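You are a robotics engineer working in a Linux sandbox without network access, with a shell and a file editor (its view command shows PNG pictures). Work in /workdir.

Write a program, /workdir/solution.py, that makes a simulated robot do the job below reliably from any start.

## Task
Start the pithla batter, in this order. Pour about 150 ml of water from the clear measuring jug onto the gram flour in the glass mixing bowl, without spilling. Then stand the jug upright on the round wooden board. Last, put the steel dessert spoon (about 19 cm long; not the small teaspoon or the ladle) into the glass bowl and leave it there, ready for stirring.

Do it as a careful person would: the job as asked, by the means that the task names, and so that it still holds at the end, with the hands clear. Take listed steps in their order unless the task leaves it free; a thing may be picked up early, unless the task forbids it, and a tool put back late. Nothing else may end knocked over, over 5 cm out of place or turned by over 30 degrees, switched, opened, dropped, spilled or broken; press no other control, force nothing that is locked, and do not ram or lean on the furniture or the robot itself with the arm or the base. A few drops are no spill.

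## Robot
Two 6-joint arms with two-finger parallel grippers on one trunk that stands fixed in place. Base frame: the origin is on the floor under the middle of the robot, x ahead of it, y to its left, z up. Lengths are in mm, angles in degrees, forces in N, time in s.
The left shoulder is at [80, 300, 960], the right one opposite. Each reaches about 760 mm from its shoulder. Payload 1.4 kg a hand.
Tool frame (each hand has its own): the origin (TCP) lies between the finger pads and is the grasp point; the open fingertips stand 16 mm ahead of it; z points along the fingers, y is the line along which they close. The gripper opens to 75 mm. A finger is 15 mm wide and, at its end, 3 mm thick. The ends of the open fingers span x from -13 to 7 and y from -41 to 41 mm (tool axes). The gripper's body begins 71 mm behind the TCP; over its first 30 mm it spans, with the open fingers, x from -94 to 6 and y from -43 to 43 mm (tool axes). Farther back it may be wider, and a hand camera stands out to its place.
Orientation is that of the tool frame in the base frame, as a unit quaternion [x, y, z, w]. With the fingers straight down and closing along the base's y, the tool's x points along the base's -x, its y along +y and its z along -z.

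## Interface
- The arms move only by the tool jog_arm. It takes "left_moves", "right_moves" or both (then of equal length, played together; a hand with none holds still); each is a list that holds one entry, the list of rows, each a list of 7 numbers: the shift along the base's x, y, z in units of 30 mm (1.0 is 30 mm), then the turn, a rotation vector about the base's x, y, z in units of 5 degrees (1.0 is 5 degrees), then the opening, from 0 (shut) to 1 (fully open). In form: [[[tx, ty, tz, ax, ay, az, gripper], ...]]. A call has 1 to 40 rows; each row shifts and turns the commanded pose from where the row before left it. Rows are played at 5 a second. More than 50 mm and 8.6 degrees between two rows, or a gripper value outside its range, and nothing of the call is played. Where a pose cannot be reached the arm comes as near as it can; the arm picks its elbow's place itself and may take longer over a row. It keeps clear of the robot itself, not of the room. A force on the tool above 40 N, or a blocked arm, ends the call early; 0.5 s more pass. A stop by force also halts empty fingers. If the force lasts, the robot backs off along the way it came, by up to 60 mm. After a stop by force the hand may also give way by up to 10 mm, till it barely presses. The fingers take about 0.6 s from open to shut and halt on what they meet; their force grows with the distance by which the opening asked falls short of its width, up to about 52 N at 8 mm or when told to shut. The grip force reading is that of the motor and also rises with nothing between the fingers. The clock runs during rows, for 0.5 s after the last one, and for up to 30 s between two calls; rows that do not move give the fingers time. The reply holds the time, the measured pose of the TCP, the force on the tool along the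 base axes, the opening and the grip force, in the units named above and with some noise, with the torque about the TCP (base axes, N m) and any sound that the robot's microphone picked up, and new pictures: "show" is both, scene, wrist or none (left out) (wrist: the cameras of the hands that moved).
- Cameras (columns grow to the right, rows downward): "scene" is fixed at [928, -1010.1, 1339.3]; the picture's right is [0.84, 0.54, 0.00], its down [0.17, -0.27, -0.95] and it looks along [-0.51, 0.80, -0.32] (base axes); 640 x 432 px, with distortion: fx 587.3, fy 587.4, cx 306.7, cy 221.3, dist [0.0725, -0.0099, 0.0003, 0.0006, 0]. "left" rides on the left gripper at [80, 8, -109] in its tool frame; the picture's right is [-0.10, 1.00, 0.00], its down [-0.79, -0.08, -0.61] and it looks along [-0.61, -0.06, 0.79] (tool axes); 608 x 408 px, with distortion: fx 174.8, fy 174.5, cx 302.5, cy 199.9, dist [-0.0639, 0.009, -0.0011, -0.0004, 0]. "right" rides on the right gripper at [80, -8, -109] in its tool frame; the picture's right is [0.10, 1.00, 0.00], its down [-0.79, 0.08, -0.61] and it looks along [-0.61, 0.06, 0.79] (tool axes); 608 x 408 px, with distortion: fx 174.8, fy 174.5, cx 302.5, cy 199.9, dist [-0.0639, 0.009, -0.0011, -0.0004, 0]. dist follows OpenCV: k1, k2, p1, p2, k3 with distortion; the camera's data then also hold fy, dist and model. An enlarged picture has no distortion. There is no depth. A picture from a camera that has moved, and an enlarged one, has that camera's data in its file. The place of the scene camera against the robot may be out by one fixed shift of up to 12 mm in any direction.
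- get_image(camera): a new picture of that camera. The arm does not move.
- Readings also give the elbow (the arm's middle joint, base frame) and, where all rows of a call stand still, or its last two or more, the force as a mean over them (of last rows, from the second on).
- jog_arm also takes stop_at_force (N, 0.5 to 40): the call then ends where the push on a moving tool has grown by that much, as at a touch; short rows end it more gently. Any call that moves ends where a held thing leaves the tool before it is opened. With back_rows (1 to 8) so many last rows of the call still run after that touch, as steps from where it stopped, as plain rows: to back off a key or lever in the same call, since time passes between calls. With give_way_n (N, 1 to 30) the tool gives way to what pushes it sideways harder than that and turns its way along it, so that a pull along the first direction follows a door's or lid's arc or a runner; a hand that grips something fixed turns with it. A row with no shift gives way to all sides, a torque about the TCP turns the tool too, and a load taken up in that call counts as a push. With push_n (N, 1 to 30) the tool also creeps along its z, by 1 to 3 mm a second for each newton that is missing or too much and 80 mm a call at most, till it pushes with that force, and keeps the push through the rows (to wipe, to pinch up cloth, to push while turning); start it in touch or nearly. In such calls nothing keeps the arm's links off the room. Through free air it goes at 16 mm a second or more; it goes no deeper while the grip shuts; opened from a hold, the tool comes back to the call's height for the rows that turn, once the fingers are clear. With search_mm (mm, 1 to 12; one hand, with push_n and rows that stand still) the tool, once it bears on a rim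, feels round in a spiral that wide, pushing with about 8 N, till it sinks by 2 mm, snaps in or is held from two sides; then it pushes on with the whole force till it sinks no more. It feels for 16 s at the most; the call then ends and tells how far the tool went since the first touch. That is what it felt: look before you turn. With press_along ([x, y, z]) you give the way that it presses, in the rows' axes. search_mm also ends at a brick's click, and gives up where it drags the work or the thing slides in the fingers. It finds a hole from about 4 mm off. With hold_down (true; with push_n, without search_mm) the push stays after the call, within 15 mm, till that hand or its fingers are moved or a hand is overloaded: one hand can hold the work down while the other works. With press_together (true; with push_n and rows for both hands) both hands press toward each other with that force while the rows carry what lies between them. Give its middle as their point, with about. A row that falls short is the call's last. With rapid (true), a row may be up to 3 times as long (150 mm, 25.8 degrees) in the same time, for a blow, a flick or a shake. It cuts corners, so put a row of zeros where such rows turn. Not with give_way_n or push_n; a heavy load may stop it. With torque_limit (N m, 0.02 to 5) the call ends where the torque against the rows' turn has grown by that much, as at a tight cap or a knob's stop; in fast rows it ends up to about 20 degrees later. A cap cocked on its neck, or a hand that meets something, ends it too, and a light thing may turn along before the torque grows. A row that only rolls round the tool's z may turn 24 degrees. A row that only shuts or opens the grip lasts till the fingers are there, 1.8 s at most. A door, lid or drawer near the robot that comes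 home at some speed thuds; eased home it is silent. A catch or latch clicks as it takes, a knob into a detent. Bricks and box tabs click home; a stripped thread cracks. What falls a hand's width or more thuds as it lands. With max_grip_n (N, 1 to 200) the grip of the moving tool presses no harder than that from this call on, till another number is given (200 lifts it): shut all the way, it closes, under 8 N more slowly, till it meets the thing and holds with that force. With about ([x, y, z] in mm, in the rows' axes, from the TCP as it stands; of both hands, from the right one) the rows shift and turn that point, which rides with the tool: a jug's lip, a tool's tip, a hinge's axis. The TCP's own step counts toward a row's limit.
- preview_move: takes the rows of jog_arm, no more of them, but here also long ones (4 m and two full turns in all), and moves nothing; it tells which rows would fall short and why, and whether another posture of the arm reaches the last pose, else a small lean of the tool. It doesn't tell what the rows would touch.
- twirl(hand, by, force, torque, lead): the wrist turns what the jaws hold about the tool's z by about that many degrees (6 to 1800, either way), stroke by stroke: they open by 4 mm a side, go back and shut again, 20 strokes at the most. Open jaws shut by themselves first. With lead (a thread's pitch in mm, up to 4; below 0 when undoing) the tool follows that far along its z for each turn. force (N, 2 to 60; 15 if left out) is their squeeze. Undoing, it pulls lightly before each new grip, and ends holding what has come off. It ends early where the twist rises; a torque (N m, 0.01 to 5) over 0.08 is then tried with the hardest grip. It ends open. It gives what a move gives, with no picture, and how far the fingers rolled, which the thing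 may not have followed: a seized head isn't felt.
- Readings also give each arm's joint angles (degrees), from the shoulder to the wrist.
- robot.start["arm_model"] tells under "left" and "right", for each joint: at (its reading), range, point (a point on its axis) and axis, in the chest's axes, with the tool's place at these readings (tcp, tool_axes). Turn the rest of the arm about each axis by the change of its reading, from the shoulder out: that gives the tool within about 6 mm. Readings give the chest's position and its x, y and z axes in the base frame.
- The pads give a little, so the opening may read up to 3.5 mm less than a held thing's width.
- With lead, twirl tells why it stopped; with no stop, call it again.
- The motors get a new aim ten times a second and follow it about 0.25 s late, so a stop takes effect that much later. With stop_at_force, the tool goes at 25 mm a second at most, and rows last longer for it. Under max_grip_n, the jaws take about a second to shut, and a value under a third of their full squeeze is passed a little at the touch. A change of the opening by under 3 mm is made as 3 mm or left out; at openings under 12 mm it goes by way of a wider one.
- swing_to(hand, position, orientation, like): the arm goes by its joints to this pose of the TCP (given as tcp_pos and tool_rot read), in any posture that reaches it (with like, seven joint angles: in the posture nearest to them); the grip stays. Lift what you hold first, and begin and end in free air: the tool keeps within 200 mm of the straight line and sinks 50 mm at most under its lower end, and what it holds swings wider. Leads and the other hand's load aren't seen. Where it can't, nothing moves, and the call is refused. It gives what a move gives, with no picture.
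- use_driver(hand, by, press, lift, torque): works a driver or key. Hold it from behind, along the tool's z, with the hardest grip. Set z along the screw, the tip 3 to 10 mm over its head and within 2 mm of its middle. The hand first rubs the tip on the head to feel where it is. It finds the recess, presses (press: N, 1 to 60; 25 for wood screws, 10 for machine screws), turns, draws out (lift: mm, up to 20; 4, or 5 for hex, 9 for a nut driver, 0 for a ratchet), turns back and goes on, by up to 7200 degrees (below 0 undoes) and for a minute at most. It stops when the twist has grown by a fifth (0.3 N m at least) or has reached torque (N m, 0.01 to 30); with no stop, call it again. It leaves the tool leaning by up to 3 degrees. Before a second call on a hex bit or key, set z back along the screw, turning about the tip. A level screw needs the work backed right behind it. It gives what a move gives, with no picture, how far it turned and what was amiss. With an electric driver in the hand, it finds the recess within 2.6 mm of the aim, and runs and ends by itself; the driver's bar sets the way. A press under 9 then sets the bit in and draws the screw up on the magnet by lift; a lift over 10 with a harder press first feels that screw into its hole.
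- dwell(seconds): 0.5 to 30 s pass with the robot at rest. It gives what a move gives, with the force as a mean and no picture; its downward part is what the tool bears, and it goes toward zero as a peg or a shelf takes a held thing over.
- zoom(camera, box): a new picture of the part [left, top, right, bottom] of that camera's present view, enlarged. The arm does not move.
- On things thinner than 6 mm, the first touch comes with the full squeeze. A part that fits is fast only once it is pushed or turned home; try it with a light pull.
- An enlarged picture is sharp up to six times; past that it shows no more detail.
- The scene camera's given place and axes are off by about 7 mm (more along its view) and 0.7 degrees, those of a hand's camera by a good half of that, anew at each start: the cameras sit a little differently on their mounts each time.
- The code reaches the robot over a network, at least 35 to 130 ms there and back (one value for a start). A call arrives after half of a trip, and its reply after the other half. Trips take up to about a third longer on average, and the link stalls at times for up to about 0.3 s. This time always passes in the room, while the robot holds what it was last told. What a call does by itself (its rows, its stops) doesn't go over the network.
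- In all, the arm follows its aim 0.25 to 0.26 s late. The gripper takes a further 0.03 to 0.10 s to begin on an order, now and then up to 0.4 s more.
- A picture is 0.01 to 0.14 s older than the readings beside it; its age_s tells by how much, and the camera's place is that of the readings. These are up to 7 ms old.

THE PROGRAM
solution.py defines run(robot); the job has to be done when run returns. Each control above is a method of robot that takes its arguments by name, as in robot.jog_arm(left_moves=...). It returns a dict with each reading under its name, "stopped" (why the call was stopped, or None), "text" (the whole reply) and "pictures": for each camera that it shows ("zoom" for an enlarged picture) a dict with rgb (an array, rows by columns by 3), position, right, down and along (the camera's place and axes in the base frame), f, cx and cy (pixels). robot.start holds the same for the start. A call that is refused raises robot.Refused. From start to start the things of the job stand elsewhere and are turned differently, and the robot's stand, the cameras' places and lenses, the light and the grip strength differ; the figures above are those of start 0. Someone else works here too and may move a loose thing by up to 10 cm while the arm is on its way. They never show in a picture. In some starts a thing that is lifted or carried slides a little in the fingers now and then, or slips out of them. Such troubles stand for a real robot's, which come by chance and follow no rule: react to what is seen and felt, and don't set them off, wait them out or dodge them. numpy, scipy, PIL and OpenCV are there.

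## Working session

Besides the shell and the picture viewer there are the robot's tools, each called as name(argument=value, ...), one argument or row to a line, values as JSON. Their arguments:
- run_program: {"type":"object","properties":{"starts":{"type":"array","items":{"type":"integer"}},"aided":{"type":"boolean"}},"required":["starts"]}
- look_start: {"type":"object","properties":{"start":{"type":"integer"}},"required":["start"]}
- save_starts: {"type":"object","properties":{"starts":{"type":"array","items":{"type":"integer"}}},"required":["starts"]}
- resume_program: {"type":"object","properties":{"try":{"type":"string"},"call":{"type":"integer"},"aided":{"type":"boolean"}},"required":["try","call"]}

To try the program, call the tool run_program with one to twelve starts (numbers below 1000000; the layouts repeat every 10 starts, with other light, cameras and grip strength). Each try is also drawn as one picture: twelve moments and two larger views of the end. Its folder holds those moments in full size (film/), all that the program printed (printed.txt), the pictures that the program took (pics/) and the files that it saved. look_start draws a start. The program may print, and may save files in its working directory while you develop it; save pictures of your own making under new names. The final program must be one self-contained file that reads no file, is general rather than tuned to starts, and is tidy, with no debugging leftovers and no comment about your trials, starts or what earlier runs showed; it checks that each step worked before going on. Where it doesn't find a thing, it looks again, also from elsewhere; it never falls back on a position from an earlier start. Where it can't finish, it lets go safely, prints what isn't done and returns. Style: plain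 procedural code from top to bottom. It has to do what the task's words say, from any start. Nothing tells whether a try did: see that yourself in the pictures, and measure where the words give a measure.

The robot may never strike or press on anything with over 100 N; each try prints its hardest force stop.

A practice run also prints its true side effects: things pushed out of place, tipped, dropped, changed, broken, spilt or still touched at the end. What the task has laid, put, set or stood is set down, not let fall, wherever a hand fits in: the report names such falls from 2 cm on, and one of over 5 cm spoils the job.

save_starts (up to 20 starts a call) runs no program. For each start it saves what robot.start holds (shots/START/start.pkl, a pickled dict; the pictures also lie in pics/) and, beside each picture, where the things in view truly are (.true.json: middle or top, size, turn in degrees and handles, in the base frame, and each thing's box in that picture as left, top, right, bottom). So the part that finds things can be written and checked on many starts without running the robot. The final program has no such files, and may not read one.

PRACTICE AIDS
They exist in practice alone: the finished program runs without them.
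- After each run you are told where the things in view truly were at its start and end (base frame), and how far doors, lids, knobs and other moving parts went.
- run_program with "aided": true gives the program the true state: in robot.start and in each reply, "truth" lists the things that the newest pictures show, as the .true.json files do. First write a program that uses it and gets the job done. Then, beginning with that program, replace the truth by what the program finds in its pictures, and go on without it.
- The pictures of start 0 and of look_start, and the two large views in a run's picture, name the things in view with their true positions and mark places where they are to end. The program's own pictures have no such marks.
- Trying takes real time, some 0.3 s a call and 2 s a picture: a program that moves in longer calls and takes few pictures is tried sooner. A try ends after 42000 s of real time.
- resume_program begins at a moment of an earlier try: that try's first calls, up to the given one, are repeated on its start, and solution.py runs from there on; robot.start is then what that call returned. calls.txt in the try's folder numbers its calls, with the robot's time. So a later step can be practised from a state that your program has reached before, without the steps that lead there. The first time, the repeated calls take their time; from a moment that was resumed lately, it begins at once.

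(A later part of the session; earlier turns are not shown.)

```bash
cd /workdir; cat dev/p0_base.py dev/p1_see.py
```

```text
import cv2
import numpy as np
from scipy.spatial.transform import Rotation

UP = np.array([0.0, 0.0, 1.0])
COUNTER = 850.0
JUG_RIM, JUG_FLOOR = 144.0, 3.9
BOWL_RIM, BOWL_RADIUS = 80.0, 92.0
BOARD_TOP, BOARD_RADIUS = 22.0, 115.0
TICKS = (20.2, 36.0, 51.1, 65.9, 79.7, 93.2, 106.2, 119.0)
SPOUT = np.array([-71.0, 0.0, JUG_RIM])
KEPT = (82, 146, 256, 363, 483, 595, 800)
KEPT_TILT = (72.4, 68.0, 62.3, 57.4, 52.4, 47.4, 37.0)
WANTED = 150.0
CARRY = 95.0
UPPER_ARM, FOREARM, WRIST, HAND, HAND_OFFSET, ELBOW_ZERO = 264.0, 252.2, 73.8, 166.6, 43.2, 13.76
JOINT_LOW = np.array([-148, -88, 2, -88, 2, -118.0])
JOINT_HIGH = np.array([173, 118, 175, 88, 178, 118.0])


# Geometry. A pose is a 4 x 4 matrix, or an array of them.

def unit(v):
    return v / np.linalg.norm(v, axis=-1, keepdims=True)


def shift(offset):
    offset = np.asarray(offset, float)
    pose = np.tile(np.eye(4), offset.shape[:-1] + (1, 1))
    pose[..., :3, 3] = offset
    return pose


def turn(vector):
    """The rotation by a rotation vector in degrees."""
    vector = np.asarray(vector, float)
    pose = np.tile(np.eye(4), vector.shape[:-1] + (1, 1))
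    pose[..., :3, :3] = Rotation.from_rotvec(np.radians(vector).reshape(-1, 3)).as_matrix().reshape(vector.shape + (3,))
    return pose


def about(axis, degrees):
    return turn(np.multiply.outer(degrees, np.eye(3)["xyz".index(axis)]))


def place_of(pose):
    return pose[..., :3, 3]


def carry_points(pose, points):
    return np.asarray(points, float) @ pose[:3, :3].T + place_of(pose)


def flat_distance(points, point):
    return np.linalg.norm((points - point)[..., :2], axis=-1)


def azimuth(vector):
    return np.degrees(np.arctan2(vector[..., 1], vector[..., 0]))


def heading(degrees):
    return about("z", degrees)[..., :3, 0]


def pointing(bearing, pitch):
    """The attitude of a hand whose fingers point toward a bearing, pitched below the horizontal."""
    return about("z", bearing) @ about("y", 90.0 + pitch)


def difference(start, end):
    """The shift and the rotation vector in degrees that lead from one pose to another."""
    return place_of(end) - place_of(start), np.degrees(Rotation.from_matrix(end[:3, :3] @ start[:3, :3].T).as_rotvec())


def stepped(pose, offset, rotation):
    return shift(place_of(pose) + offset) @ turn(rotation) @ shift(-place_of(pose)) @ pose


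def straight(start, end, step=25.0, step_turn=5.0):
    offset, rotation = difference(start, end)
    count = int(max(np.linalg.norm(offset) / step, np.linalg.norm(rotation) / step_turn)) + 1
    share = np.arange(1, count + 1)[:, None] / count
    return stepped(start, share * offset, share * rotation)


def joints_for(arm, pose):
    """The joint angles for a pose of the hand, and how many degrees they keep from a limit (below 0: out of reach)."""
    sign, fingers = arm["sign"], pose[..., :3, 2]
    wrist = place_of(pose) - HAND_OFFSET * pose[..., :3, 0] - HAND * fingers - arm["shoulder"]
    bearing = azimuth(wrist)
    ahead, normal = heading(bearing), heading(bearing + 90)
    pitch = np.arctan2(-fingers[..., 2], (fingers * ahead).sum(-1))
    out, up = np.hypot(wrist[..., 0], wrist[..., 1]) - 20 - WRIST * np.cos(pitch), wrist[..., 2] + WRIST * np.sin(pitch)
    stretch = (out ** 2 + up ** 2 - UPPER_ARM ** 2 - FOREARM ** 2) / (2 * UPPER_ARM * FOREARM)
    bend = np.arccos(np.clip(stretch, -1, 1))
    lean = np.arctan2(out, up) - np.arctan2(FOREARM * np.sin(bend), UPPER_ARM + FOREARM * np.cos(bend))
    unrolled = np.cross(normal, np.cos(pitch)[..., None] * ahead - np.sin(pitch)[..., None] * UP)
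    roll = np.arctan2((pose[..., :3, 0] * np.cross(fingers, unrolled)).sum(-1), (pose[..., :3, 0] * unrolled).sum(-1))
    sideways = np.arcsin(np.clip((fingers * normal).sum(-1), -1, 1))
    joints = np.degrees(np.stack([-sign * np.radians(bearing), lean, bend, pitch - lean - bend, sign * sideways, -sign * roll], -1))
    joints += [0, 0, ELBOW_ZERO, 90 - ELBOW_ZERO, 90, 0]
    room = np.minimum(joints - JOINT_LOW, JOINT_HIGH - joints).min(-1)
    return joints, np.minimum(room, np.where(stretch < 1, 0.5 * np.degrees(bend), 100 * (1 - stretch)))


def pose_for(arm, joints):
    sign, (swing, lean, elbow, wrist, sideways, roll) = arm["sign"], np.moveaxis(joints, -1, 0)
    return (shift(arm["shoulder"]) @ about("z", -sign * swing) @ shift([20, 0, 0]) @ about("y", lean) @ shift([0, 0, UPPER_ARM])
            @ about("y", elbow - ELBOW_ZERO) @ shift([0, 0, FOREARM]) @ about("y", wrist + ELBOW_ZERO) @ shift([0, 0, WRIST])
            @ about("x", -sign * (sideways - 90)) @ about("z", -sign * roll) @ shift([HAND_OFFSET, 0, HAND]))


# Pictures.

def room_turn(picture):
    """The rotation vector in radians that makes the straight edges in a wide picture level, square and plumb, and its weight matrix."""
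    focal, middle = 260.0, np.array([550.0, 360.0])
    lens = np.array([[picture["f"], 0, picture["cx"]], [0, picture["fy"], picture["cy"]], [0, 0, 1]])
    flat = np.array([[focal, 0, middle[0]], [0, focal, middle[1]], [0, 0, 1]])
    map_x, map_y = cv2.initUndistortRectifyMap(lens, np.array(picture["dist"], float), None, flat, (1100, 720), cv2.CV_32FC1)
    grey = cv2.cvtColor(np.ascontiguousarray(picture["rgb"]), cv2.COLOR_RGB2GRAY).astype(np.float32)
    grey = np.clip(255 * (grey / max(np.percentile(grey, 98), 1)) ** 0.7, 0, 255).astype(np.uint8)
    level = cv2.remap(grey, map_x, map_y, cv2.INTER_CUBIC, borderMode=cv2.BORDER_REPLICATE)
    lines = cv2.createLineSegmentDetector(cv2.LSD_REFINE_STD, 0.8, 0.6, 1.0).detect(level)[0]
    if lines is None:
        return np.zeros(3), np.zeros((3, 3))
    ends = np.concatenate([(lines.reshape(-1, 2, 2) - middle) / focal, np.ones((len(lines), 2, 1))], 2)
    mid = ends.mean(1)
    length = focal * np.linalg.norm(ends[:, 0] - ends[:, 1], axis=1)
    col, row = (mid[:, :2] * focal + middle).astype(int).clip(0, [1099, 719]).T
    height, width = grey.shape
    inside = (np.abs(map_x[row, col] - width / 2) < width / 2 - 4) & (np.abs(map_y[row, col] - height / 2) < height / 2 - 4)
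    on_gripper = (mid[:, 1] > -0.25) & (np.abs(mid[:, 0] - 0.03) < np.minimum(0.95, 0.67 + mid[:, 1]))
    keep = (length > 18) & inside & ~on_gripper
    axes = np.stack([picture["right"], picture["down"], picture["along"]])
    normal = unit(np.cross(ends[keep, 0], ends[keep, 1])) @ axes
    reach = np.sqrt(np.maximum(1 - (unit(mid[keep]) @ axes) ** 2, 0.05))
    length = length[keep]
    noise = np.radians(0.25) + 0.6 / length
    steps = np.radians(np.arange(-9, 9.1, 1.5))
    trials = np.stack(np.meshgrid(steps, steps, steps), -1).reshape(-1, 3)
    misfit = np.abs(np.einsum("kij,nj->kni", Rotation.from_rotvec(trials).as_matrix(), normal) / reach).min(2)
    votes = (np.exp(-0.5 * (misfit / (noise + np.radians(0.6))) ** 2) * length).sum(1)
    rotation = trials[np.argmax(votes * np.exp(-4 * (trials ** 2).sum(1)))]
    each, prior = np.arange(len(length)), np.eye(3) / np.radians(4) ** 2
    for slack in (0.8, 0.4, 0.2, 0, 0, 0):
        turned = normal @ Rotation.from_rotvec(rotation).as_matrix().T
        axis = np.abs(turned / reach).argmin(1)
        miss, spread = (turned / reach)[each, axis], noise + np.radians(slack)
        weight = 1 / spread ** 2 / (1 + (miss / spread) ** 2 / 2) ** 3
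        slope = np.cross(turned, np.eye(3)[axis]) / reach[each, axis][:, None]
        sureness = slope.T @ (slope * weight[:, None])
        rotation = rotation - np.linalg.solve(sureness + prior, slope.T @ (weight * miss) + prior @ rotation)
    return rotation, sureness


def make_view(picture, camera):
    """A picture with its camera's true pose, and the directions of its edges as doubled-angle vectors."""
    image = np.sqrt(cv2.GaussianBlur(picture["rgb"].astype(np.float32), (0, 0), 1.0) + 8)
    gx, gy = cv2.Sobel(image, cv2.CV_32F, 1, 0), cv2.Sobel(image, cv2.CV_32F, 0, 1)
    energy = (gx * gx + gy * gy).sum(2)
    edges = np.dstack([(gx * gx - gy * gy).sum(2), (2 * gx * gy).sum(2)]) / (energy + 3 * np.percentile(energy, 40) + 0.3)[..., None]
    return {"rgb": picture["rgb"], "edges": edges.astype(np.float32), "eye": place_of(camera), "axes": camera[:3, :3], "f": picture["f"],
            "fy": picture.get("fy", picture["f"]), "cx": picture["cx"], "cy": picture["cy"], "dist": picture.get("dist")}


def project(view, points):
    local = (points - view["eye"]) @ view["axes"]
    depth = np.maximum(local[..., 2], 1e-3)
    x, y = np.clip(local[..., 0] / depth, -3, 3), np.clip(local[..., 1] / depth, -3, 3)
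    if view["dist"] is not None:
        k1, k2, p1, p2, _ = view["dist"]
        r2 = x * x + y * y
        gain = 1 + k1 * r2 + k2 * r2 * r2
        x, y = x * gain + 2 * p1 * x * y + p2 * (r2 + 2 * x * x), y * gain + p1 * (r2 + 2 * y * y) + 2 * p2 * x * y
    return np.stack([view["f"] * x + view["cx"], view["fy"] * y + view["cy"]], -1)


def pixels_per_mm(view, point):
    return view["f"] / max((point - view["eye"]) @ view["axes"][:, 2], 1.0)


def sample(image, pixels):
    flat = pixels.reshape(-1, 2).astype(np.float32)
    padded = np.concatenate([flat, np.zeros((-len(flat) % 1024, 2), np.float32)]).reshape(-1, 1024, 2)
    values = cv2.remap(image, padded, None, cv2.INTER_LINEAR)
    return values.reshape((-1,) + image.shape[2:])[:len(flat)].reshape(pixels.shape[:-1] + image.shape[2:])


def blurred(image, sigma):
    return cv2.GaussianBlur(image, (0, 0), sigma) if sigma > 0.3 else image


def edge_match(edges, pixels, along):
    """How well (-1 to 1) the picture's edges at these pixels run in the given directions."""
    found = sample(edges, pixels)
    return found[..., 0] * (along[..., 1] ** 2 - along[..., 0] ** 2) - 2 * found[..., 1] * along[..., 0] * along[..., 1]


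def outline_match(view, points, tangents, edges=None):
    pixels = project(view, points)
    return edge_match(view["edges"] if edges is None else edges, pixels, unit(project(view, points + tangents) - pixels + 1e-9))


def place_outline(view, outline, pose):
    shape = outline((view["eye"] - place_of(pose)) @ pose[:3, :3])
    return carry_points(pose, shape[:, 0]), shape[:, 1] @ pose[:3, :3].T


def fit_outline(view, outline, pose, freedom, widths):
    """Draws an outline at a pose onto the picture's edges, by ever narrower searches; gives the new pose and how well it matches.
    Freedom is how far it may shift (mm) and turn (degrees) on each of its own axes."""
    spread, moved = np.array(freedom) + 1e-6, np.zeros(6)
    for width in widths:
        points, tangents = place_outline(view, outline, pose)
        centre = points.mean(0)
        pixels = project(view, points)
        along = unit(project(view, points + tangents) - pixels + 1e-9)
        normal = along[:, ::-1] * [-1, 1]
        frame = pose[:3, :3]
        pull = np.stack([((project(view, points + axis) - pixels) * normal).sum(1) for axis in frame.T], 1)
        slope = np.concatenate([pull, np.radians(np.cross((points - centre) @ frame, pull))], 1)
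        sigma = max(width * pixels_per_mm(view, centre), 1.2)
        offsets = np.linspace(-3.5, 3.5, 43) * sigma
        profile = np.maximum(edge_match(view["edges"], pixels[:, None] + offsets[:, None] * normal[:, None], along[:, None]), 0) ** 3
        step = np.zeros(6)
        for _ in range(6):
            support = profile * np.exp(-0.5 * ((offsets - (slope @ step)[:, None]) / sigma) ** 2)
            total = support.sum(1) + 1e-9
            weight = total / (total + 2.0) / sigma ** 2
            step = np.linalg.solve(slope.T @ (slope * weight[:, None]) + np.diag(spread ** -2),
                                   slope.T @ (weight * (support @ offsets) / total) - moved / spread ** 2)
        moved += step
        pose = shift(centre + frame @ step[:3]) @ turn(frame @ step[3:]) @ shift(-centre) @ pose
    return pose, outline_match(view, *place_outline(view, outline, pose)).mean()


# The shapes of the things, each in its own frame: points with their tangents, as seen from an eye.

def curve(points):
    return np.stack([points, unit(np.gradient(points, axis=-2))], -2)


def arc(radius, height, first=0.0, last=360.0, count=48):
    angle = np.radians(first + (last - first) * (np.arange(count) + 0.5) / count)
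    return curve(np.stack(np.broadcast_arrays(radius * np.cos(angle), radius * np.sin(angle), height), -1))


def jug_wall(height):
    return 50.5 + 0.059 * height


def jug_body(eye, count):
    """The jug's two sides and the near half of its foot. The jug's x points to its handle."""
    facing = azimuth(eye)
    half = np.degrees(np.arccos(min(jug_wall(eye[2]) / max(np.hypot(eye[0], eye[1]), 1), 0.95)))
    heights = np.linspace(6, 112, count)
    sides = [curve(np.outer(jug_wall(heights), heading(facing + side * half)) + np.outer(heights, UP)) for side in (-1, 1)]
    return np.concatenate(sides + [arc(49.5, 2.2, facing - half, facing + half, count + 4)])


def jug_rim():
    from_spout = np.abs(5 * np.arange(72) - 177.5)
    return arc(58.6 + 11.7 * np.exp(-(from_spout / 18.3) ** 2), JUG_RIM, count=72)


def jug_handle(eye):
    """The hook-shaped handle, a flat bar."""
    bend = [(64, 132.5), (71, 132.5), (79, 132.5), (86, 130), (92, 123.5), (95.7, 115.5)]
    spine = np.array([[x, 0, z] for x, z in bend + list(zip(np.linspace(95.7, 93, 10), np.linspace(105, 35, 10)))])
    along = unit(np.gradient(spine, axis=0))
    across = unit(np.cross(along, eye - spine))
    flat = np.cross(along, [0, 1, 0])
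    wide, thick = 11.0 * across[:, 1:2], 5.5 * (across * flat).sum(1, keepdims=True)
    offset = (wide * [0, 11.0, 0] + 5.5 * thick * flat) / np.hypot(wide, thick)
    angle = np.radians(np.linspace(20, 160, 5))[:, None]
    end = spine[-1] + offset[-1] * np.cos(angle) - 10 * UP * np.sin(angle)
    return np.concatenate([curve(spine + offset), curve(spine - offset), curve(end)])


def jug_ticks():
    return np.concatenate([arc(jug_wall(z), z, -111.5, -94 if k % 2 else -101.5, 5 if k % 2 else 3) for k, z in enumerate(TICKS)])


def jug_print():
    """Points on the red scale and its numbers."""
    numbers = [arc(jug_wall(z), z + rise, -91, -77.5, 3) for z in TICKS[1::2] for rise in (-1.5, 1.5)]
    return np.concatenate([jug_ticks()] + numbers)[:, 0]


def jug_round(eye):
    return np.concatenate([arc(58.6, JUG_RIM), jug_body(eye, 12)])


def jug_outline(eye):
    return np.concatenate([jug_rim(), jug_body(eye, 20), jug_handle(eye), jug_ticks()])


def water_line(level, up):
    """Where the water meets the wall if it stands at these levels on the jug's axis; up is the plumb line in the jug's frame."""
    slope = heading(3.75 * np.arange(96) + 1.875) @ up / up[2]
    height = (level[:, None] - 47.8 * slope) / (1 + 0.062 * slope)
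    return arc(47.8 + 0.062 * height, height, count=96)


def bowl_outline(eye):
    return np.concatenate([arc(91.0, 79.0), arc(79.5, 80.0)])


def board_outline(eye):
    facing = azimuth(eye)
    return np.concatenate([arc(113.5, 22.0, facing + 80, facing + 280, 36), arc(114.0, 2.0, facing - 70, facing + 70, 20)])


def spoon_outline(eye):
    """The dessert spoon. Its frame lies under the middle of the scoop, with x pointing away from the handle."""
    side = np.array([[-157.5, -156, -152, -143, -128, -113, -98, -83, -68, -53, -41, -33, -27, -19, -9, 1, 11, 20, 27, 30.5, 31.5],
                     [0, 3.8, 6.1, 6, 5.9, 5.7, 5.1, 4.2, 3.5, 2.8, 2.6, 3.9, 8.8, 15.7, 19.5, 20.3, 18.1, 14.6, 9.8, 3.1, 0],
                     [4.6, 4.6, 4.6, 4.6, 5.1, 6.5, 8.6, 10.9, 13.1, 14.7, 15.4, 15.1, 14.1, 13, 12.3, 12.1, 12.3, 12.8, 13, 13, 13]]).T
    return np.concatenate([curve(side), curve(side * [1, -1, 1])])
```

```bash
cd /workdir; cat dev/p2_arm.py dev/p3_find.py
```

```text
# The arms. Poses are true ones unless they are called read.

def new_arm(robot, side):
    sign = 1 if side == "left" else -1
    return {"robot": robot, "side": side, "sign": sign, "reply": robot.start, "opening": 1.0, "held": None, "grasp": np.eye(4),
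            "shoulder": np.array(robot.start["chest position"]) + [60, 300 * sign, 0], "eye": np.array([80, 8 * sign, -109.0]),
            "slack": np.zeros(4), "doubt": 9.0 * np.eye(4)}


def reading(arm, name):
    return np.array(arm["reply"][arm["side"] + "_" + name], float)


def read_pose(arm):
    return shift(reading(arm, "tcp_pos")) @ turn(Rotation.from_quat(reading(arm, "tool_rot")).as_rotvec(degrees=True))


def slack_axes(arm, pose):
    """The four axes about which the joints' slack turns the hand away from its reading."""
    normal, fingers = heading(90 - arm["sign"] * joints_for(arm, pose)[0][..., 0]), pose[..., :3, 2]
    return np.stack(np.broadcast_arrays(UP, normal, unit(np.cross(normal, fingers)), fingers), -1)


def turn_about_eye(arm, pose, rotation):
    eye = place_of(pose @ shift(arm["eye"]))
    return shift(eye) @ turn(rotation) @ shift(-eye) @ pose


def hand_pose(arm):
    return turn_about_eye(arm, read_pose(arm), slack_axes(arm, read_pose(arm)) @ arm["slack"])


def as_read(arm, pose):
    """What the readings show when the hand is truly at this pose."""
    read = pose
    for _ in range(2):
        read = turn_about_eye(arm, pose, -slack_axes(arm, read) @ arm["slack"])
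    return read


def room_at(arm, pose):
    return joints_for(arm, as_read(arm, pose))[1]


def play(arm, read_poses, still=0, **options):
    """Plays rows from the present reading through these read poses, then rows that stand still."""
    way = [read_pose(arm)]
    for pose in read_poses:
        way.extend(straight(way[-1], pose, 45, 8))
    steps = [difference(a, b) for a, b in zip(way, way[1:])] + [(np.zeros(3), np.zeros(3))] * still
    rows = [(offset / 30).tolist() + (rotation / 5).tolist() + [arm["opening"]] for offset, rotation in steps]
    for first in range(0, len(rows), 40):
        arm["reply"] = arm["robot"].jog_arm(**{arm["side"] + "_moves": [rows[first:first + 40]]}, **options)
        if arm["held"] and reading(arm, "grip_width") < 1.5:
            lost, arm["held"] = arm["held"], None
            raise RuntimeError(f"the {lost} slipped out of the fingers")
        if arm["reply"]["stopped"]:
            raise RuntimeError(f"the {arm['side']} arm was stopped: {arm['reply']['stopped']}")


def move(arm, pose, step=25.0, step_turn=5.0):
    play(arm, straight(read_pose(arm), as_read(arm, pose), step, step_turn))


def swing(arm, pose, step=35.0, step_turn=7.0):
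    """Goes to a pose by the joints, so that all of the way is in reach."""
    start, end = joints_for(arm, read_pose(arm))[0], joints_for(arm, as_read(arm, pose))[0]
    fine = pose_for(arm, start + np.linspace(0, 1, 21)[:, None] * (end - start))
    count = int(20 * np.max([np.linalg.norm(difference(a, b), axis=1) / [step, step_turn] for a, b in zip(fine, fine[1:])])) + 1
    play(arm, pose_for(arm, start + np.linspace(0, 1, count + 1)[1:, None] * (end - start)))


def settle(arm, pose, near=3.0, near_turn=1.0):
    """Corrects the soft arm's lag until the hand is at the pose."""
    for _ in range(6):
        offset, rotation = difference(hand_pose(arm), pose)
        if np.linalg.norm(offset) < near and np.linalg.norm(rotation) < near_turn:
            return
        move(arm, pose, 10, 2.5)
    if np.linalg.norm(difference(hand_pose(arm), pose)[0]) > near + 10:
        raise RuntimeError(f"the {arm['side']} hand did not get to its place")


def touch_down(arm, depth, press):
    """Lowers the hand, by depth at the most, until it has stood still while its aim sank by press. Gives whether it did."""
    heights, count = [read_pose(arm)[2, 3]], round(press / 3)
    while heights[0] - heights[-1] < depth and len(heights) < depth:
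        play(arm, [shift(-3 * UP) @ read_pose(arm)])
        heights.append(read_pose(arm)[2, 3])
        if len(heights) > count + 2 and heights[-1 - count] - heights[-1] < 0.2 * press:
            return True
    return False


def grip(arm, opening):
    arm["opening"] = opening
    play(arm, [], still=4)
    return float(reading(arm, "grip_width"))


def raised(arm, pose, height):
    """The pose lifted by this height, and drawn toward the robot as far as the arm's reach asks for."""
    pulls = np.arange(0, 151, 15.0)
    trials = shift(np.outer(pulls, [-1, 0, 0]) + height * UP) @ pose
    return trials[np.argmax(np.minimum(room_at(arm, trials), 14) - pulls / 100)]


def home(arm):
    return shift([280, 280 * arm["sign"], 1150]) @ pointing(-10 * arm["sign"], 52)


def go_home(arm):
    pose = hand_pose(arm)
    if pose[2, 3] < 1040:
        move(arm, raised(arm, pose, 1060 - pose[2, 3]))
    arm["opening"] = 1.0
    swing(arm, home(arm))


def look(arm):
    """The hand camera's wide view. The straight lines of the room in it also renew the estimate of the joints' slack."""
    play(arm, [], still=1, show="wrist")
    picture = arm["reply"]["pictures"][arm["side"]]
    rotation, sureness = room_turn(picture)
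    axes = slack_axes(arm, read_pose(arm))
    noise = np.linalg.inv(sureness * np.radians(1) ** 2 + 1e-3 * np.eye(3)) + 0.02 * np.eye(3)
    doubt = arm["doubt"] + 0.5 * np.eye(4)
    gain = doubt @ axes.T @ np.linalg.inv(axes @ doubt @ axes.T + noise)
    arm["slack"] = arm["slack"] + gain @ (np.degrees(rotation) - axes @ arm["slack"])
    arm["doubt"] = doubt - gain @ axes @ doubt
    camera = shift(picture["position"]) @ turn(axes @ arm["slack"])
    camera[:3, :3] = camera[:3, :3] @ np.stack([picture["right"], picture["down"], picture["along"]], 1)
    return make_view(picture, camera)


def enlarge(arm, view, points):
    """An enlarged view of the part of the wide view that shows these points."""
    size, pixels = np.array(view["rgb"].shape[1::-1]), project(view, points)
    low, high = pixels.min(0).clip(0, size), pixels.max(0).clip(0, size)
    half = size / 2 * np.clip(((high - low + 12) / size).max(), 0.17, 1)
    middle = np.clip((low + high) / 2, half, size - half)
    box = np.concatenate([middle - half, middle + half]).round().astype(int).tolist()
    camera = shift(view["eye"])
    camera[:3, :3] = view["axes"]
    return make_view(arm["robot"].zoom(camera=arm["side"], box=box)["pictures"]["zoom"], camera)


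# Finding the things. Each finder gives the best pose among some places on the counter, and how well it matches.

def places_in(view, middle, half_x, half_y, board=None):
    """A grid of places on the counter, or on the board where that lies, as far as the view shows them."""
    x, y = np.meshgrid(np.arange(-half_x, half_x + 1, 4.0), np.arange(-half_y, half_y + 1, 4.0))
    places = np.stack([x.ravel() + middle[0], y.ravel() + middle[1], np.full(x.size, COUNTER)], 1)
    if board is not None:
        places[flat_distance(places, board) < BOARD_RADIUS, 2] += BOARD_TOP
    pixels = project(view, places + 30 * UP)
    return places[((pixels > 0) & (pixels < view["rgb"].shape[1::-1])).all(1)]


def best_places(places, scores, count, apart):
    chosen, scores = [], scores.copy()
    while len(chosen) < count and scores.max() > -np.inf:
        chosen.append(places[scores.argmax()])
        scores[np.linalg.norm(places - chosen[-1], axis=1) < apart] = -np.inf
    return chosen


def facing_eye(view, places):
    """For each place, the transposed frame whose x points to the camera."""
    return about("z", -azimuth(view["eye"] - places))[..., :3, :3]


def round_match(view, outline, places, blur):
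    """How well a round thing's outline matches when it stands at each of the places."""
    middle, frames = places.mean(0), facing_eye(view, places)
    shape = outline(facing_eye(view, middle) @ (view["eye"] - middle))
    edges = blurred(view["edges"], blur * pixels_per_mm(view, middle))
    return outline_match(view, places[:, None] + shape[:, 0] @ frames, shape[:, 1] @ frames, edges).mean(1)


def contrast(view, image, places, inner, outer):
    """By what share the image is brighter at the inner points round each place than at the outer ones."""
    frames = facing_eye(view, places)
    high, low = (sample(image, project(view, places[:, None] + points[:, 0] @ frames)).mean(1) for points in (inner, outer))
    return (high - low) / (high + low + 20)


def lightness(view):
    return blurred(view["rgb"].astype(np.float32).mean(2), 1.0)


def best_fit(view, outline, poses, spin=0.0):
    return max((fit_outline(view, outline, pose, (8, 8, 4, 0.3, 0.3, spin), (3, 2, 1.5, 1, 0.7)) for pose in poses), key=lambda fit: fit[1])


def board_in(view, places):
    colour = blurred(view["rgb"].astype(np.float32), 1.0)
    wood = np.maximum(colour[..., 0] - colour[..., 2], 0)
    filled = np.minimum(contrast(view, wood, places, arc(95, BOARD_TOP, count=16), arc(150, 0, count=16)) / 0.4, 1)
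    scores = round_match(view, board_outline, places, 2.0) + filled
    pose, match = best_fit(view, board_outline, shift(best_places(places, scores, 2, 10)))
    return pose, match * filled[scores.argmax()]


def bowl_in(view, places):
    flour = contrast(view, lightness(view), places, arc(38, 22, 80, 280, 12), arc(70, 55, 110, 250, 12))
    filled = np.minimum(flour / 0.2, 1)
    scores = round_match(view, bowl_outline, places, 2.0) + 0.5 * filled
    pose, match = best_fit(view, bowl_outline, shift(best_places(places, scores, 3, 6)))
    return pose, match * filled[scores.argmax()]


def spoon_in(view, places):
    """Starts from bright spots the size of a scoop and tries the handle in every direction."""
    bright = contrast(view, lightness(view), places, arc(9, 12, count=8), arc(40, 12, count=12))
    turns = about("z", np.arange(0, 360, 3.0))
    points, tangents = np.einsum("tij,pkj->ktpi", turns[:, :3, :3], spoon_outline(None))
    edges, trials = blurred(view["edges"], 1.5 * pixels_per_mm(view, places.mean(0))), []
    for spot in best_places(places, bright, 10, 30):
        near = places[np.linalg.norm(places - spot, axis=1) < 14]
        scores = outline_match(view, near[:, None, None] + points, tangents, edges).mean(2)
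        place, way = np.unravel_index(scores.argmax(), scores.shape)
        trials.append(shift(near[place]) @ turns[way])
    return best_fit(view, spoon_outline, trials, spin=4.0)


def jug_in(view, places):
    """The jug by its round outline alone; the pose says nothing of its handle yet."""
    return best_fit(view, jug_round, shift(best_places(places, round_match(view, jug_round, places, 1.8), 6, 10)))


def redness(view):
    """Thin red print, 0 to 1."""
    image = blurred(view["rgb"].astype(np.float32), 1.0)
    red = (image[..., 0] - image[..., 1] - np.abs(image[..., 1] - image[..., 2])) / (image.sum(2) + 60)
    return np.clip((np.minimum(red, cv2.morphologyEx(red, cv2.MORPH_TOPHAT, np.ones((11, 11), np.uint8))) - 0.008) / 0.03, 0, 1)


def turned_jug(view, pose, turns):
    """The jug turned by whichever of these angles its spout, handle and red scale speak for, and the lead over unlike angles."""
    scale, fits, votes = pixels_per_mm(view, carry_points(pose, 70 * UP)), [], []
    edges = blurred(view["edges"], 0.5 * scale)
    red = blurred(cv2.dilate(redness(view), np.ones((3, 3), np.uint8)), 0.7 * scale)
    for trial in pose @ about("z", turns):
        trial, _ = fit_outline(view, lambda eye: np.concatenate([jug_rim(), jug_body(eye, 10)]), trial, (3, 3, 3, 0.3, 0.3, 0), (1.5, 0.8))
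        match = outline_match(view, *place_outline(view, lambda eye: np.concatenate([jug_rim(), jug_handle(eye)]), trial), edges)
        printed = sample(red, project(view, carry_points(trial, jug_print()))).mean()
        fits.append(trial)
        votes.append(2 * match[:72].mean() + 0.5 * match[31:41].mean() + match[72:].mean() + 2 * printed)
    best = np.argmax(votes)
    unlike = np.abs((turns - turns[best] + 180) % 360 - 180) > 25
    return fits[best], votes[best] - np.max(votes, where=unlike, initial=0)


def follow_jug(view, pose, lean):
    """The jug near where it is expected, and how well it matches; it may lean by about so many degrees from that."""
    pose, _ = fit_outline(view, jug_outline, pose, (8, 8, 6, lean, lean, 0), (6, 4, 3, 2, 1.5, 1))
    pose, _ = turned_jug(view, pose, np.arange(-15, 15.1, 1.5))
    return fit_outline(view, jug_outline, pose, (3, 3, 3, lean / 2, lean / 2, 0), (2, 1.5, 1, 0.7, 0.5, 0.5))


def water_in(view, jug):
    """The millilitres in the upright jug, by the water line against the scale."""
    levels = np.arange(10, 110, 0.2)
    lines = water_line(levels, jug[2, :3])
    match = outline_match(view, carry_points(jug, lines[..., 0, :]), lines[..., 1, :] @ jug[:3, :3].T).mean(1)
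    if match.max() < 0.3:
        raise RuntimeError("the water line could not be read")
    return np.interp(levels[match.argmax()], (JUG_FLOOR,) + TICKS, 125 * np.arange(9))


def around(pose, radius, height):
    """Points on an upright cylinder round a thing."""
    return carry_points(pose, np.concatenate([arc(radius, 0.0, count=12), arc(radius, height, count=12)])[:, 0])


def spot(arm, name, middle, half_x, half_y, board=None):
    """Looks for a thing from where the hand is: guesses in the wide view, each checked in an enlarged one. Gives its pose or None."""
    finder, enough, radius, height = {"board": (board_in, 0.7, 135, 22), "bowl": (bowl_in, 0.55, 115, 80),
                                      "jug": (jug_in, 0.52, 115, 144), "spoon": (spoon_in, 0.78, 170, 15)}[name]
    wide = look(arm)
    places = places_in(wide, middle, half_x, half_y, board)
    for _ in range(3):
        if len(places) < 10:
            break
        guess, _ = finder(wide, places)
        view = enlarge(arm, wide, around(guess, radius, height))
        near = places_in(view, place_of(guess), 20, 20, board)
        pose, match = finder(view, near) if len(near) else (guess, 0)
        if match > enough:
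            pose, lead = turned_jug(view, pose, np.arange(0, 360, 4.0)) if name == "jug" else (pose, 1)
            return pose if lead > 0.25 else None
        places = places[flat_distance(places, place_of(guess)) > 40]
    return None


def viewpoint(arm, target, aside):
    """A pose from which the hand's camera looks down at a target, from so many degrees to the side of the shoulder."""
    bearing = azimuth(target - arm["shoulder"]) + aside
    eyes = target - np.outer(np.arange(380, 700, 20.0), pointing(bearing, 45)[:3, 2])
    eyes[:, 2] = np.minimum(eyes[:, 2], 1200)
    trials = shift(eyes) @ pointing(bearing, 58) @ shift(-arm["eye"])
    room = np.where(arm["sign"] * trials[:, 1, 3] > -60, room_at(arm, trials), 0)
    return trials[np.argmax(room > 10)] if room.max() > 10 else home(arm)


def find(arms, name, board=None):
    """Searches the counter for a thing from the hands' home, then from other places. The hands end at home."""
    for across, aside in ((None, 0), (60, 0), (330, 0), (100, 25), (450, -25)):
        for arm in arms:
            if across is not None:
                swing(arm, viewpoint(arm, np.array([530, across * arm["sign"], COUNTER]), aside * arm["sign"]))
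            pose = spot(arm, name, (540, 180 * arm["sign"]), 220, 580, board)
            if across is not None:
                go_home(arm)
            if pose is not None:
                return pose
    raise RuntimeError(f"the {name} was not found")
```

```bash
cd /workdir; cat dev/p4_jug.py
```

```text
# The jug. It is held by its wall, with one finger inside the rim.

def rim_grasp(angle, way, pitch):
    """The hand's pose in the jug's frame: at this angle from the handle, the fingers pointing along the rim one way or the other."""
    return shift(57 * heading(angle) + 131 * UP) @ pointing(angle + 93 * way, pitch) @ about("z", 2.5 * way)


def rim_grasps():
    """All grasps clear of spout and handle. The first is the one to pour with: the camera then faces the scale."""
    return np.array([rim_grasp(angle * way, way, 40) for way in (1, -1) for angle in (-40, -55, -70, -85, -100, -115, 50, 67, 85, 102, 120)])


def before_grasp(pose):
    """Where the open hand waits, up and back from a rim grasp."""
    return shift(48 * UP - 27 * heading(azimuth(pose[..., :3, 2]))) @ pose


def strain(room):
    """The cost of working this close to the arm's limits, where handling the jug once more costs 1."""
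    return (np.maximum(22 - room, 0) / 10) ** 2 + 20 * (room < 4)


def grasp_cost(arm, poses):
    aloft = np.max([room_at(arm, shift([-pull, 0, CARRY]) @ poses) for pull in (0, 60, 120)], 0)
    return strain(np.min([room_at(arm, poses), room_at(arm, before_grasp(poses)), room_at(arm, shift(30 * UP) @ poses), aloft + 4], 0))


def pouring(bowl, bearing, tilt):
    """The jug's pose when tilted toward a bearing: the spout over the bowl's middle, the wall just clear of its rim."""
    short = np.interp(tilt, (30, 45, 52), (75, 22, 10))
    height = np.interp(tilt, (30, 40, 50, 60, 70, 80), (200, 178, 150, 131, 117, 110))
    return shift([bowl[0], bowl[1], COUNTER + height]) @ about("z", bearing + 180) @ shift([short, 0, 0]) @ about("y", -tilt) @ shift(-SPOUT)


def pour_bearing(arm, grasp, bowl):
    """The direction to pour in that suits the arm best, and its cost."""
    bearings = np.arange(60, 166, 5.0)
    room = np.min([room_at(arm, pouring(bowl, bearings, tilt) @ grasp) for tilt in (35, 45, 55, 62, 69)], 0)
    costs = strain(room) + ((bearings - 100) / 70) ** 2
    return bearings[costs.argmin()], costs.min()


def stands(things):
    """Poses in which the jug may be stood: on the board, and on the free counter between bowl and board.
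    Gives them with their costs, and with which of them are on the board."""
    bowl, board, jug = things["bowl"], things["board"], place_of(things["jug"])
    on_line = bowl + np.outer(np.arange(175, 400, 25.0), unit((board - bowl) * [1, 1, 0]))
    places = np.concatenate([[board], on_line, [jug], (on_line + jug) / 2]) * [1, 1, 0] + COUNTER * UP
    places[0, 2] += BOARD_TOP
    poses = (shift(places)[:, None] @ about("z", np.arange(0, 360, 12.0))).reshape(-1, 4, 4)
    middle, handle, on_board = place_of(poses), place_of(poses @ shift([95, 0, 0])), poses[:, 2, 3] > COUNTER
    from_bowl = np.minimum(flat_distance(middle, bowl) - 58, flat_distance(handle, bowl) - 12) - BOWL_RADIUS
    from_board = np.minimum(flat_distance(middle, board) - 52, flat_distance(handle, board)) - BOARD_RADIUS
    gap = np.minimum(from_bowl, np.where(on_board, 40, from_board + 10))
    handle_to_the_back = np.maximum(poses[:, 0, 0] - 0.4, 0)
    return poses, (np.maximum(40 - gap, 0) / 30) ** 2 + 20 * (gap < 18) + (handle_to_the_back / 0.3) ** 2, on_board


def plan(arms, things, poured):
    """Costs to the end of the jug's part: for each arm and grasp as the jug stands now, and for each stand that it may be put in.
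    Also tells for which arms the first grasp is for pouring."""
    grasps, (poses, crowding, on_board) = rim_grasps(), stands(things)
    there = np.array([grasp_cost(arm, poses @ grasps[:, None]) for arm in arms])
    here = np.array([grasp_cost(arm, things["jug"] @ grasps) for arm in arms])
    rest = np.where(on_board, 0, np.inf)
    for _ in range(2):
        in_hand = 1 + (there + crowding + rest).min(2)
        rest = np.minimum(rest, (there + in_hand[..., None]).min((0, 1)))
    in_hand = 1 + (there + crowding + rest).min(2)
    pours = np.zeros(in_hand.shape, bool)
    if not poured:
        to_pour = in_hand[:, 0] + [pour_bearing(arm, grasps[0], things["bowl"])[1] for arm in arms]
        rest = np.where(on_board, np.inf, (there[:, 0] + to_pour[:, None]).min(0))
        in_hand = 1 + (there + crowding + rest).min(2)
        pours[:, 0] = to_pour <= in_hand[:, 0]
        in_hand[:, 0] = np.minimum(in_hand[:, 0], to_pour)
    which, grasp = np.unravel_index((here + in_hand).argmin(), here.shape)
    return {"arm": which, "grasp": grasps[grasp], "pours": pours[which, grasp], "cost": (here + in_hand).min(),
            "stands": poses, "rest": crowding + rest, "on_board": on_board}


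def see_jug(arm, expected, lean):
    wide = look(arm)
    expected = hand_pose(arm) @ np.linalg.inv(arm["grasp"]) if expected is None else expected
    view = enlarge(arm, wide, place_outline(wide, jug_outline, expected)[0])
    pose, match = follow_jug(view, expected, lean)
    if match < 0.36:
        raise RuntimeError("the jug was not where it was expected")
    return pose, view


def held_jug(arm):
    """The pose of the jug in the hand, and the view of it. Renews the grasp, in case the jug has slid."""
    jug, view = see_jug(arm, None, 4.0)
    arm["grasp"] = np.linalg.inv(jug) @ hand_pose(arm)
    return jug, view


def pick_jug(arm, jug, grasp):
    arm["opening"] = 0.48
    swing(arm, raised(arm, before_grasp(jug @ grasp), 45))
    jug, _ = see_jug(arm, jug, 0.3)
    move(arm, before_grasp(jug @ grasp), 15)
    settle(arm, before_grasp(jug @ grasp), 4, 1.5)
    jug, _ = see_jug(arm, jug, 0.3)
    move(arm, jug @ grasp, 10)
    settle(arm, jug @ grasp, 2.5)
    if not 3 < grip(arm, 0.0) < 9:
        raise RuntimeError("the fingers did not close on the jug's wall")
    arm.update(held="jug", grasp=grasp, stand=jug)
    move(arm, shift(35 * UP) @ jug @ grasp, 7)
    held_jug(arm)
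    carry_jug(arm, jug)


def carry_jug(arm, stand):
    """Brings the jug upright to carrying height over a stand."""
    start, end = hand_pose(arm) @ np.linalg.inv(arm["grasp"]), raised(arm, stand @ arm["grasp"], CARRY)
    play(arm, as_read(arm, straight(start, end @ np.linalg.inv(arm["grasp"]), 14, 3.5) @ arm["grasp"]))
    settle(arm, end, 8, 2)


def set_jug_down(arm, stand):
    move(arm, shift(30 * UP) @ stand @ arm["grasp"], 10, 2.5)
    held_jug(arm)
    settle(arm, shift(20 * UP) @ stand @ arm["grasp"], 4, 1)
    if not touch_down(arm, 36, 15):
        raise RuntimeError("the jug met nothing to stand on")
    arm["held"] = None
    grip(arm, 0.45)
    move(arm, before_grasp(hand_pose(arm)), 10)


def measure_water(arm):
    play(arm, [], still=6)
    jug, view = held_jug(arm)
    return water_in(view, jug)


def tilt_of(jug):
    return np.degrees(np.arccos(jug[2, 2]))


def has_moved(watcher, things, name):
    """Has a hand look whether the bowl or the board has been moved, and notes its new place."""
    seen = spot(watcher, name, things[name], 130, 130)
    moved = seen is not None and flat_distance(place_of(seen), things[name]) > 28
    if moved:
        things[name] = place_of(seen)
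    return moved


def tip_jug(arm, watcher, things, first, last):
    """Tips the jug over the bowl, slowly from the first tilt to the last, lets it run and tips it back. Gives the tilt reached."""
    def aim(tilt):
        return pouring(things["bowl"], bearing, tilt) @ arm["grasp"]

    has_moved(watcher, things, "bowl")
    bearing, _ = pour_bearing(arm, arm["grasp"], things["bowl"])
    swing(arm, aim(35), 14, 3.5)
    try:
        for tilt in np.linspace(35, first, 4)[1:]:
            move(arm, aim(tilt), 8, 2)
        held_jug(arm)
        settle(arm, aim(first), 5, 1)
        if has_moved(watcher, things, "bowl"):
            return 0.0
        for tilt in np.linspace(first, last - 1.2, int(last - first) // 2 + 2)[1:]:
            move(arm, aim(tilt), 4, 0.7)
        for _ in range(4):
            reached = tilt_of(held_jug(arm)[0])
            if reached > last - 0.25:
                break
            move(arm, aim(last), 4, 0.5)
        play(arm, [], still=15)
        return max(reached, tilt_of(held_jug(arm)[0]))
    finally:
        if arm["held"]:
            now = tilt_of(hand_pose(arm) @ np.linalg.inv(arm["grasp"]))
            play(arm, [as_read(arm, aim(tilt)) for tilt in np.linspace(now, 35, 12)[1:]])
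            swing(arm, raised(arm, arm["stand"] @ arm["grasp"], CARRY), 14, 3.5)


def pour(arm, watcher, things, water):
    """Pours in stages and reads the scale in between; each stage corrects the table of how much the jug keeps at a tilt."""
    for _ in range(6):
        left = measure_water(arm)
        water.setdefault("full", left)
        water["poured"] = water["full"] - left
        if water["poured"] > WANTED - 12:
            return
        if water.get("tilt") and left < water["left"] - 10:
            water["bias"] = water["tilt"] - np.interp(left, KEPT, KEPT_TILT)
        elif water.get("tilt"):
            water["bias"] += 0.7
        share = WANTED if water["poured"] > 30 else 0.65 * WANTED
        first, last = np.interp([left, water["full"] - share], KEPT, KEPT_TILT) + water["bias"]
        water.update(left=left, tilt=None)
        water["tilt"] = tip_jug(arm, watcher, things, first - 5, last)
    raise RuntimeError("the water would not pour")


def handle_jug(arms, water):
    """Takes the jug up once: to pour, to stand it on the board, or to stand it so that one of these can be done.
    Gives whether the jug's part was already finished."""
    things = {"board": place_of(find(arms, "board")), "bowl": place_of(find(arms[::-1], "bowl"))}
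    things["jug"] = find(arms, "jug", things["board"])
    poured = water["poured"] > WANTED - 12
    if poured and flat_distance(place_of(things["jug"]), things["board"]) < 50:
        return True
    step = plan(arms, things, poured)
    arm, watcher = arms[step["arm"]], arms[1 - step["arm"]]
    if step["pours"]:
        seen = spot(arm, "bowl", things["bowl"], 130, 130)
        things["bowl"] = things["bowl"] if seen is None else place_of(seen)
    pick_jug(arm, things["jug"], step["grasp"])
    if step["pours"]:
        pour(arm, watcher, things, water)
    for _ in range(3):
        step = plan(arms, things, poured or water["poured"] > WANTED - 12)
        arm["stand"] = step["stands"][np.argmin(grasp_cost(arm, step["stands"] @ arm["grasp"]) + step["rest"])]
        carry_jug(arm, arm["stand"])
        if not any([has_moved(watcher, things, name) for name in ("board", "bowl")]):
            break
    set_jug_down(arm, arm["stand"])
    go_home(arm)
    return False
```

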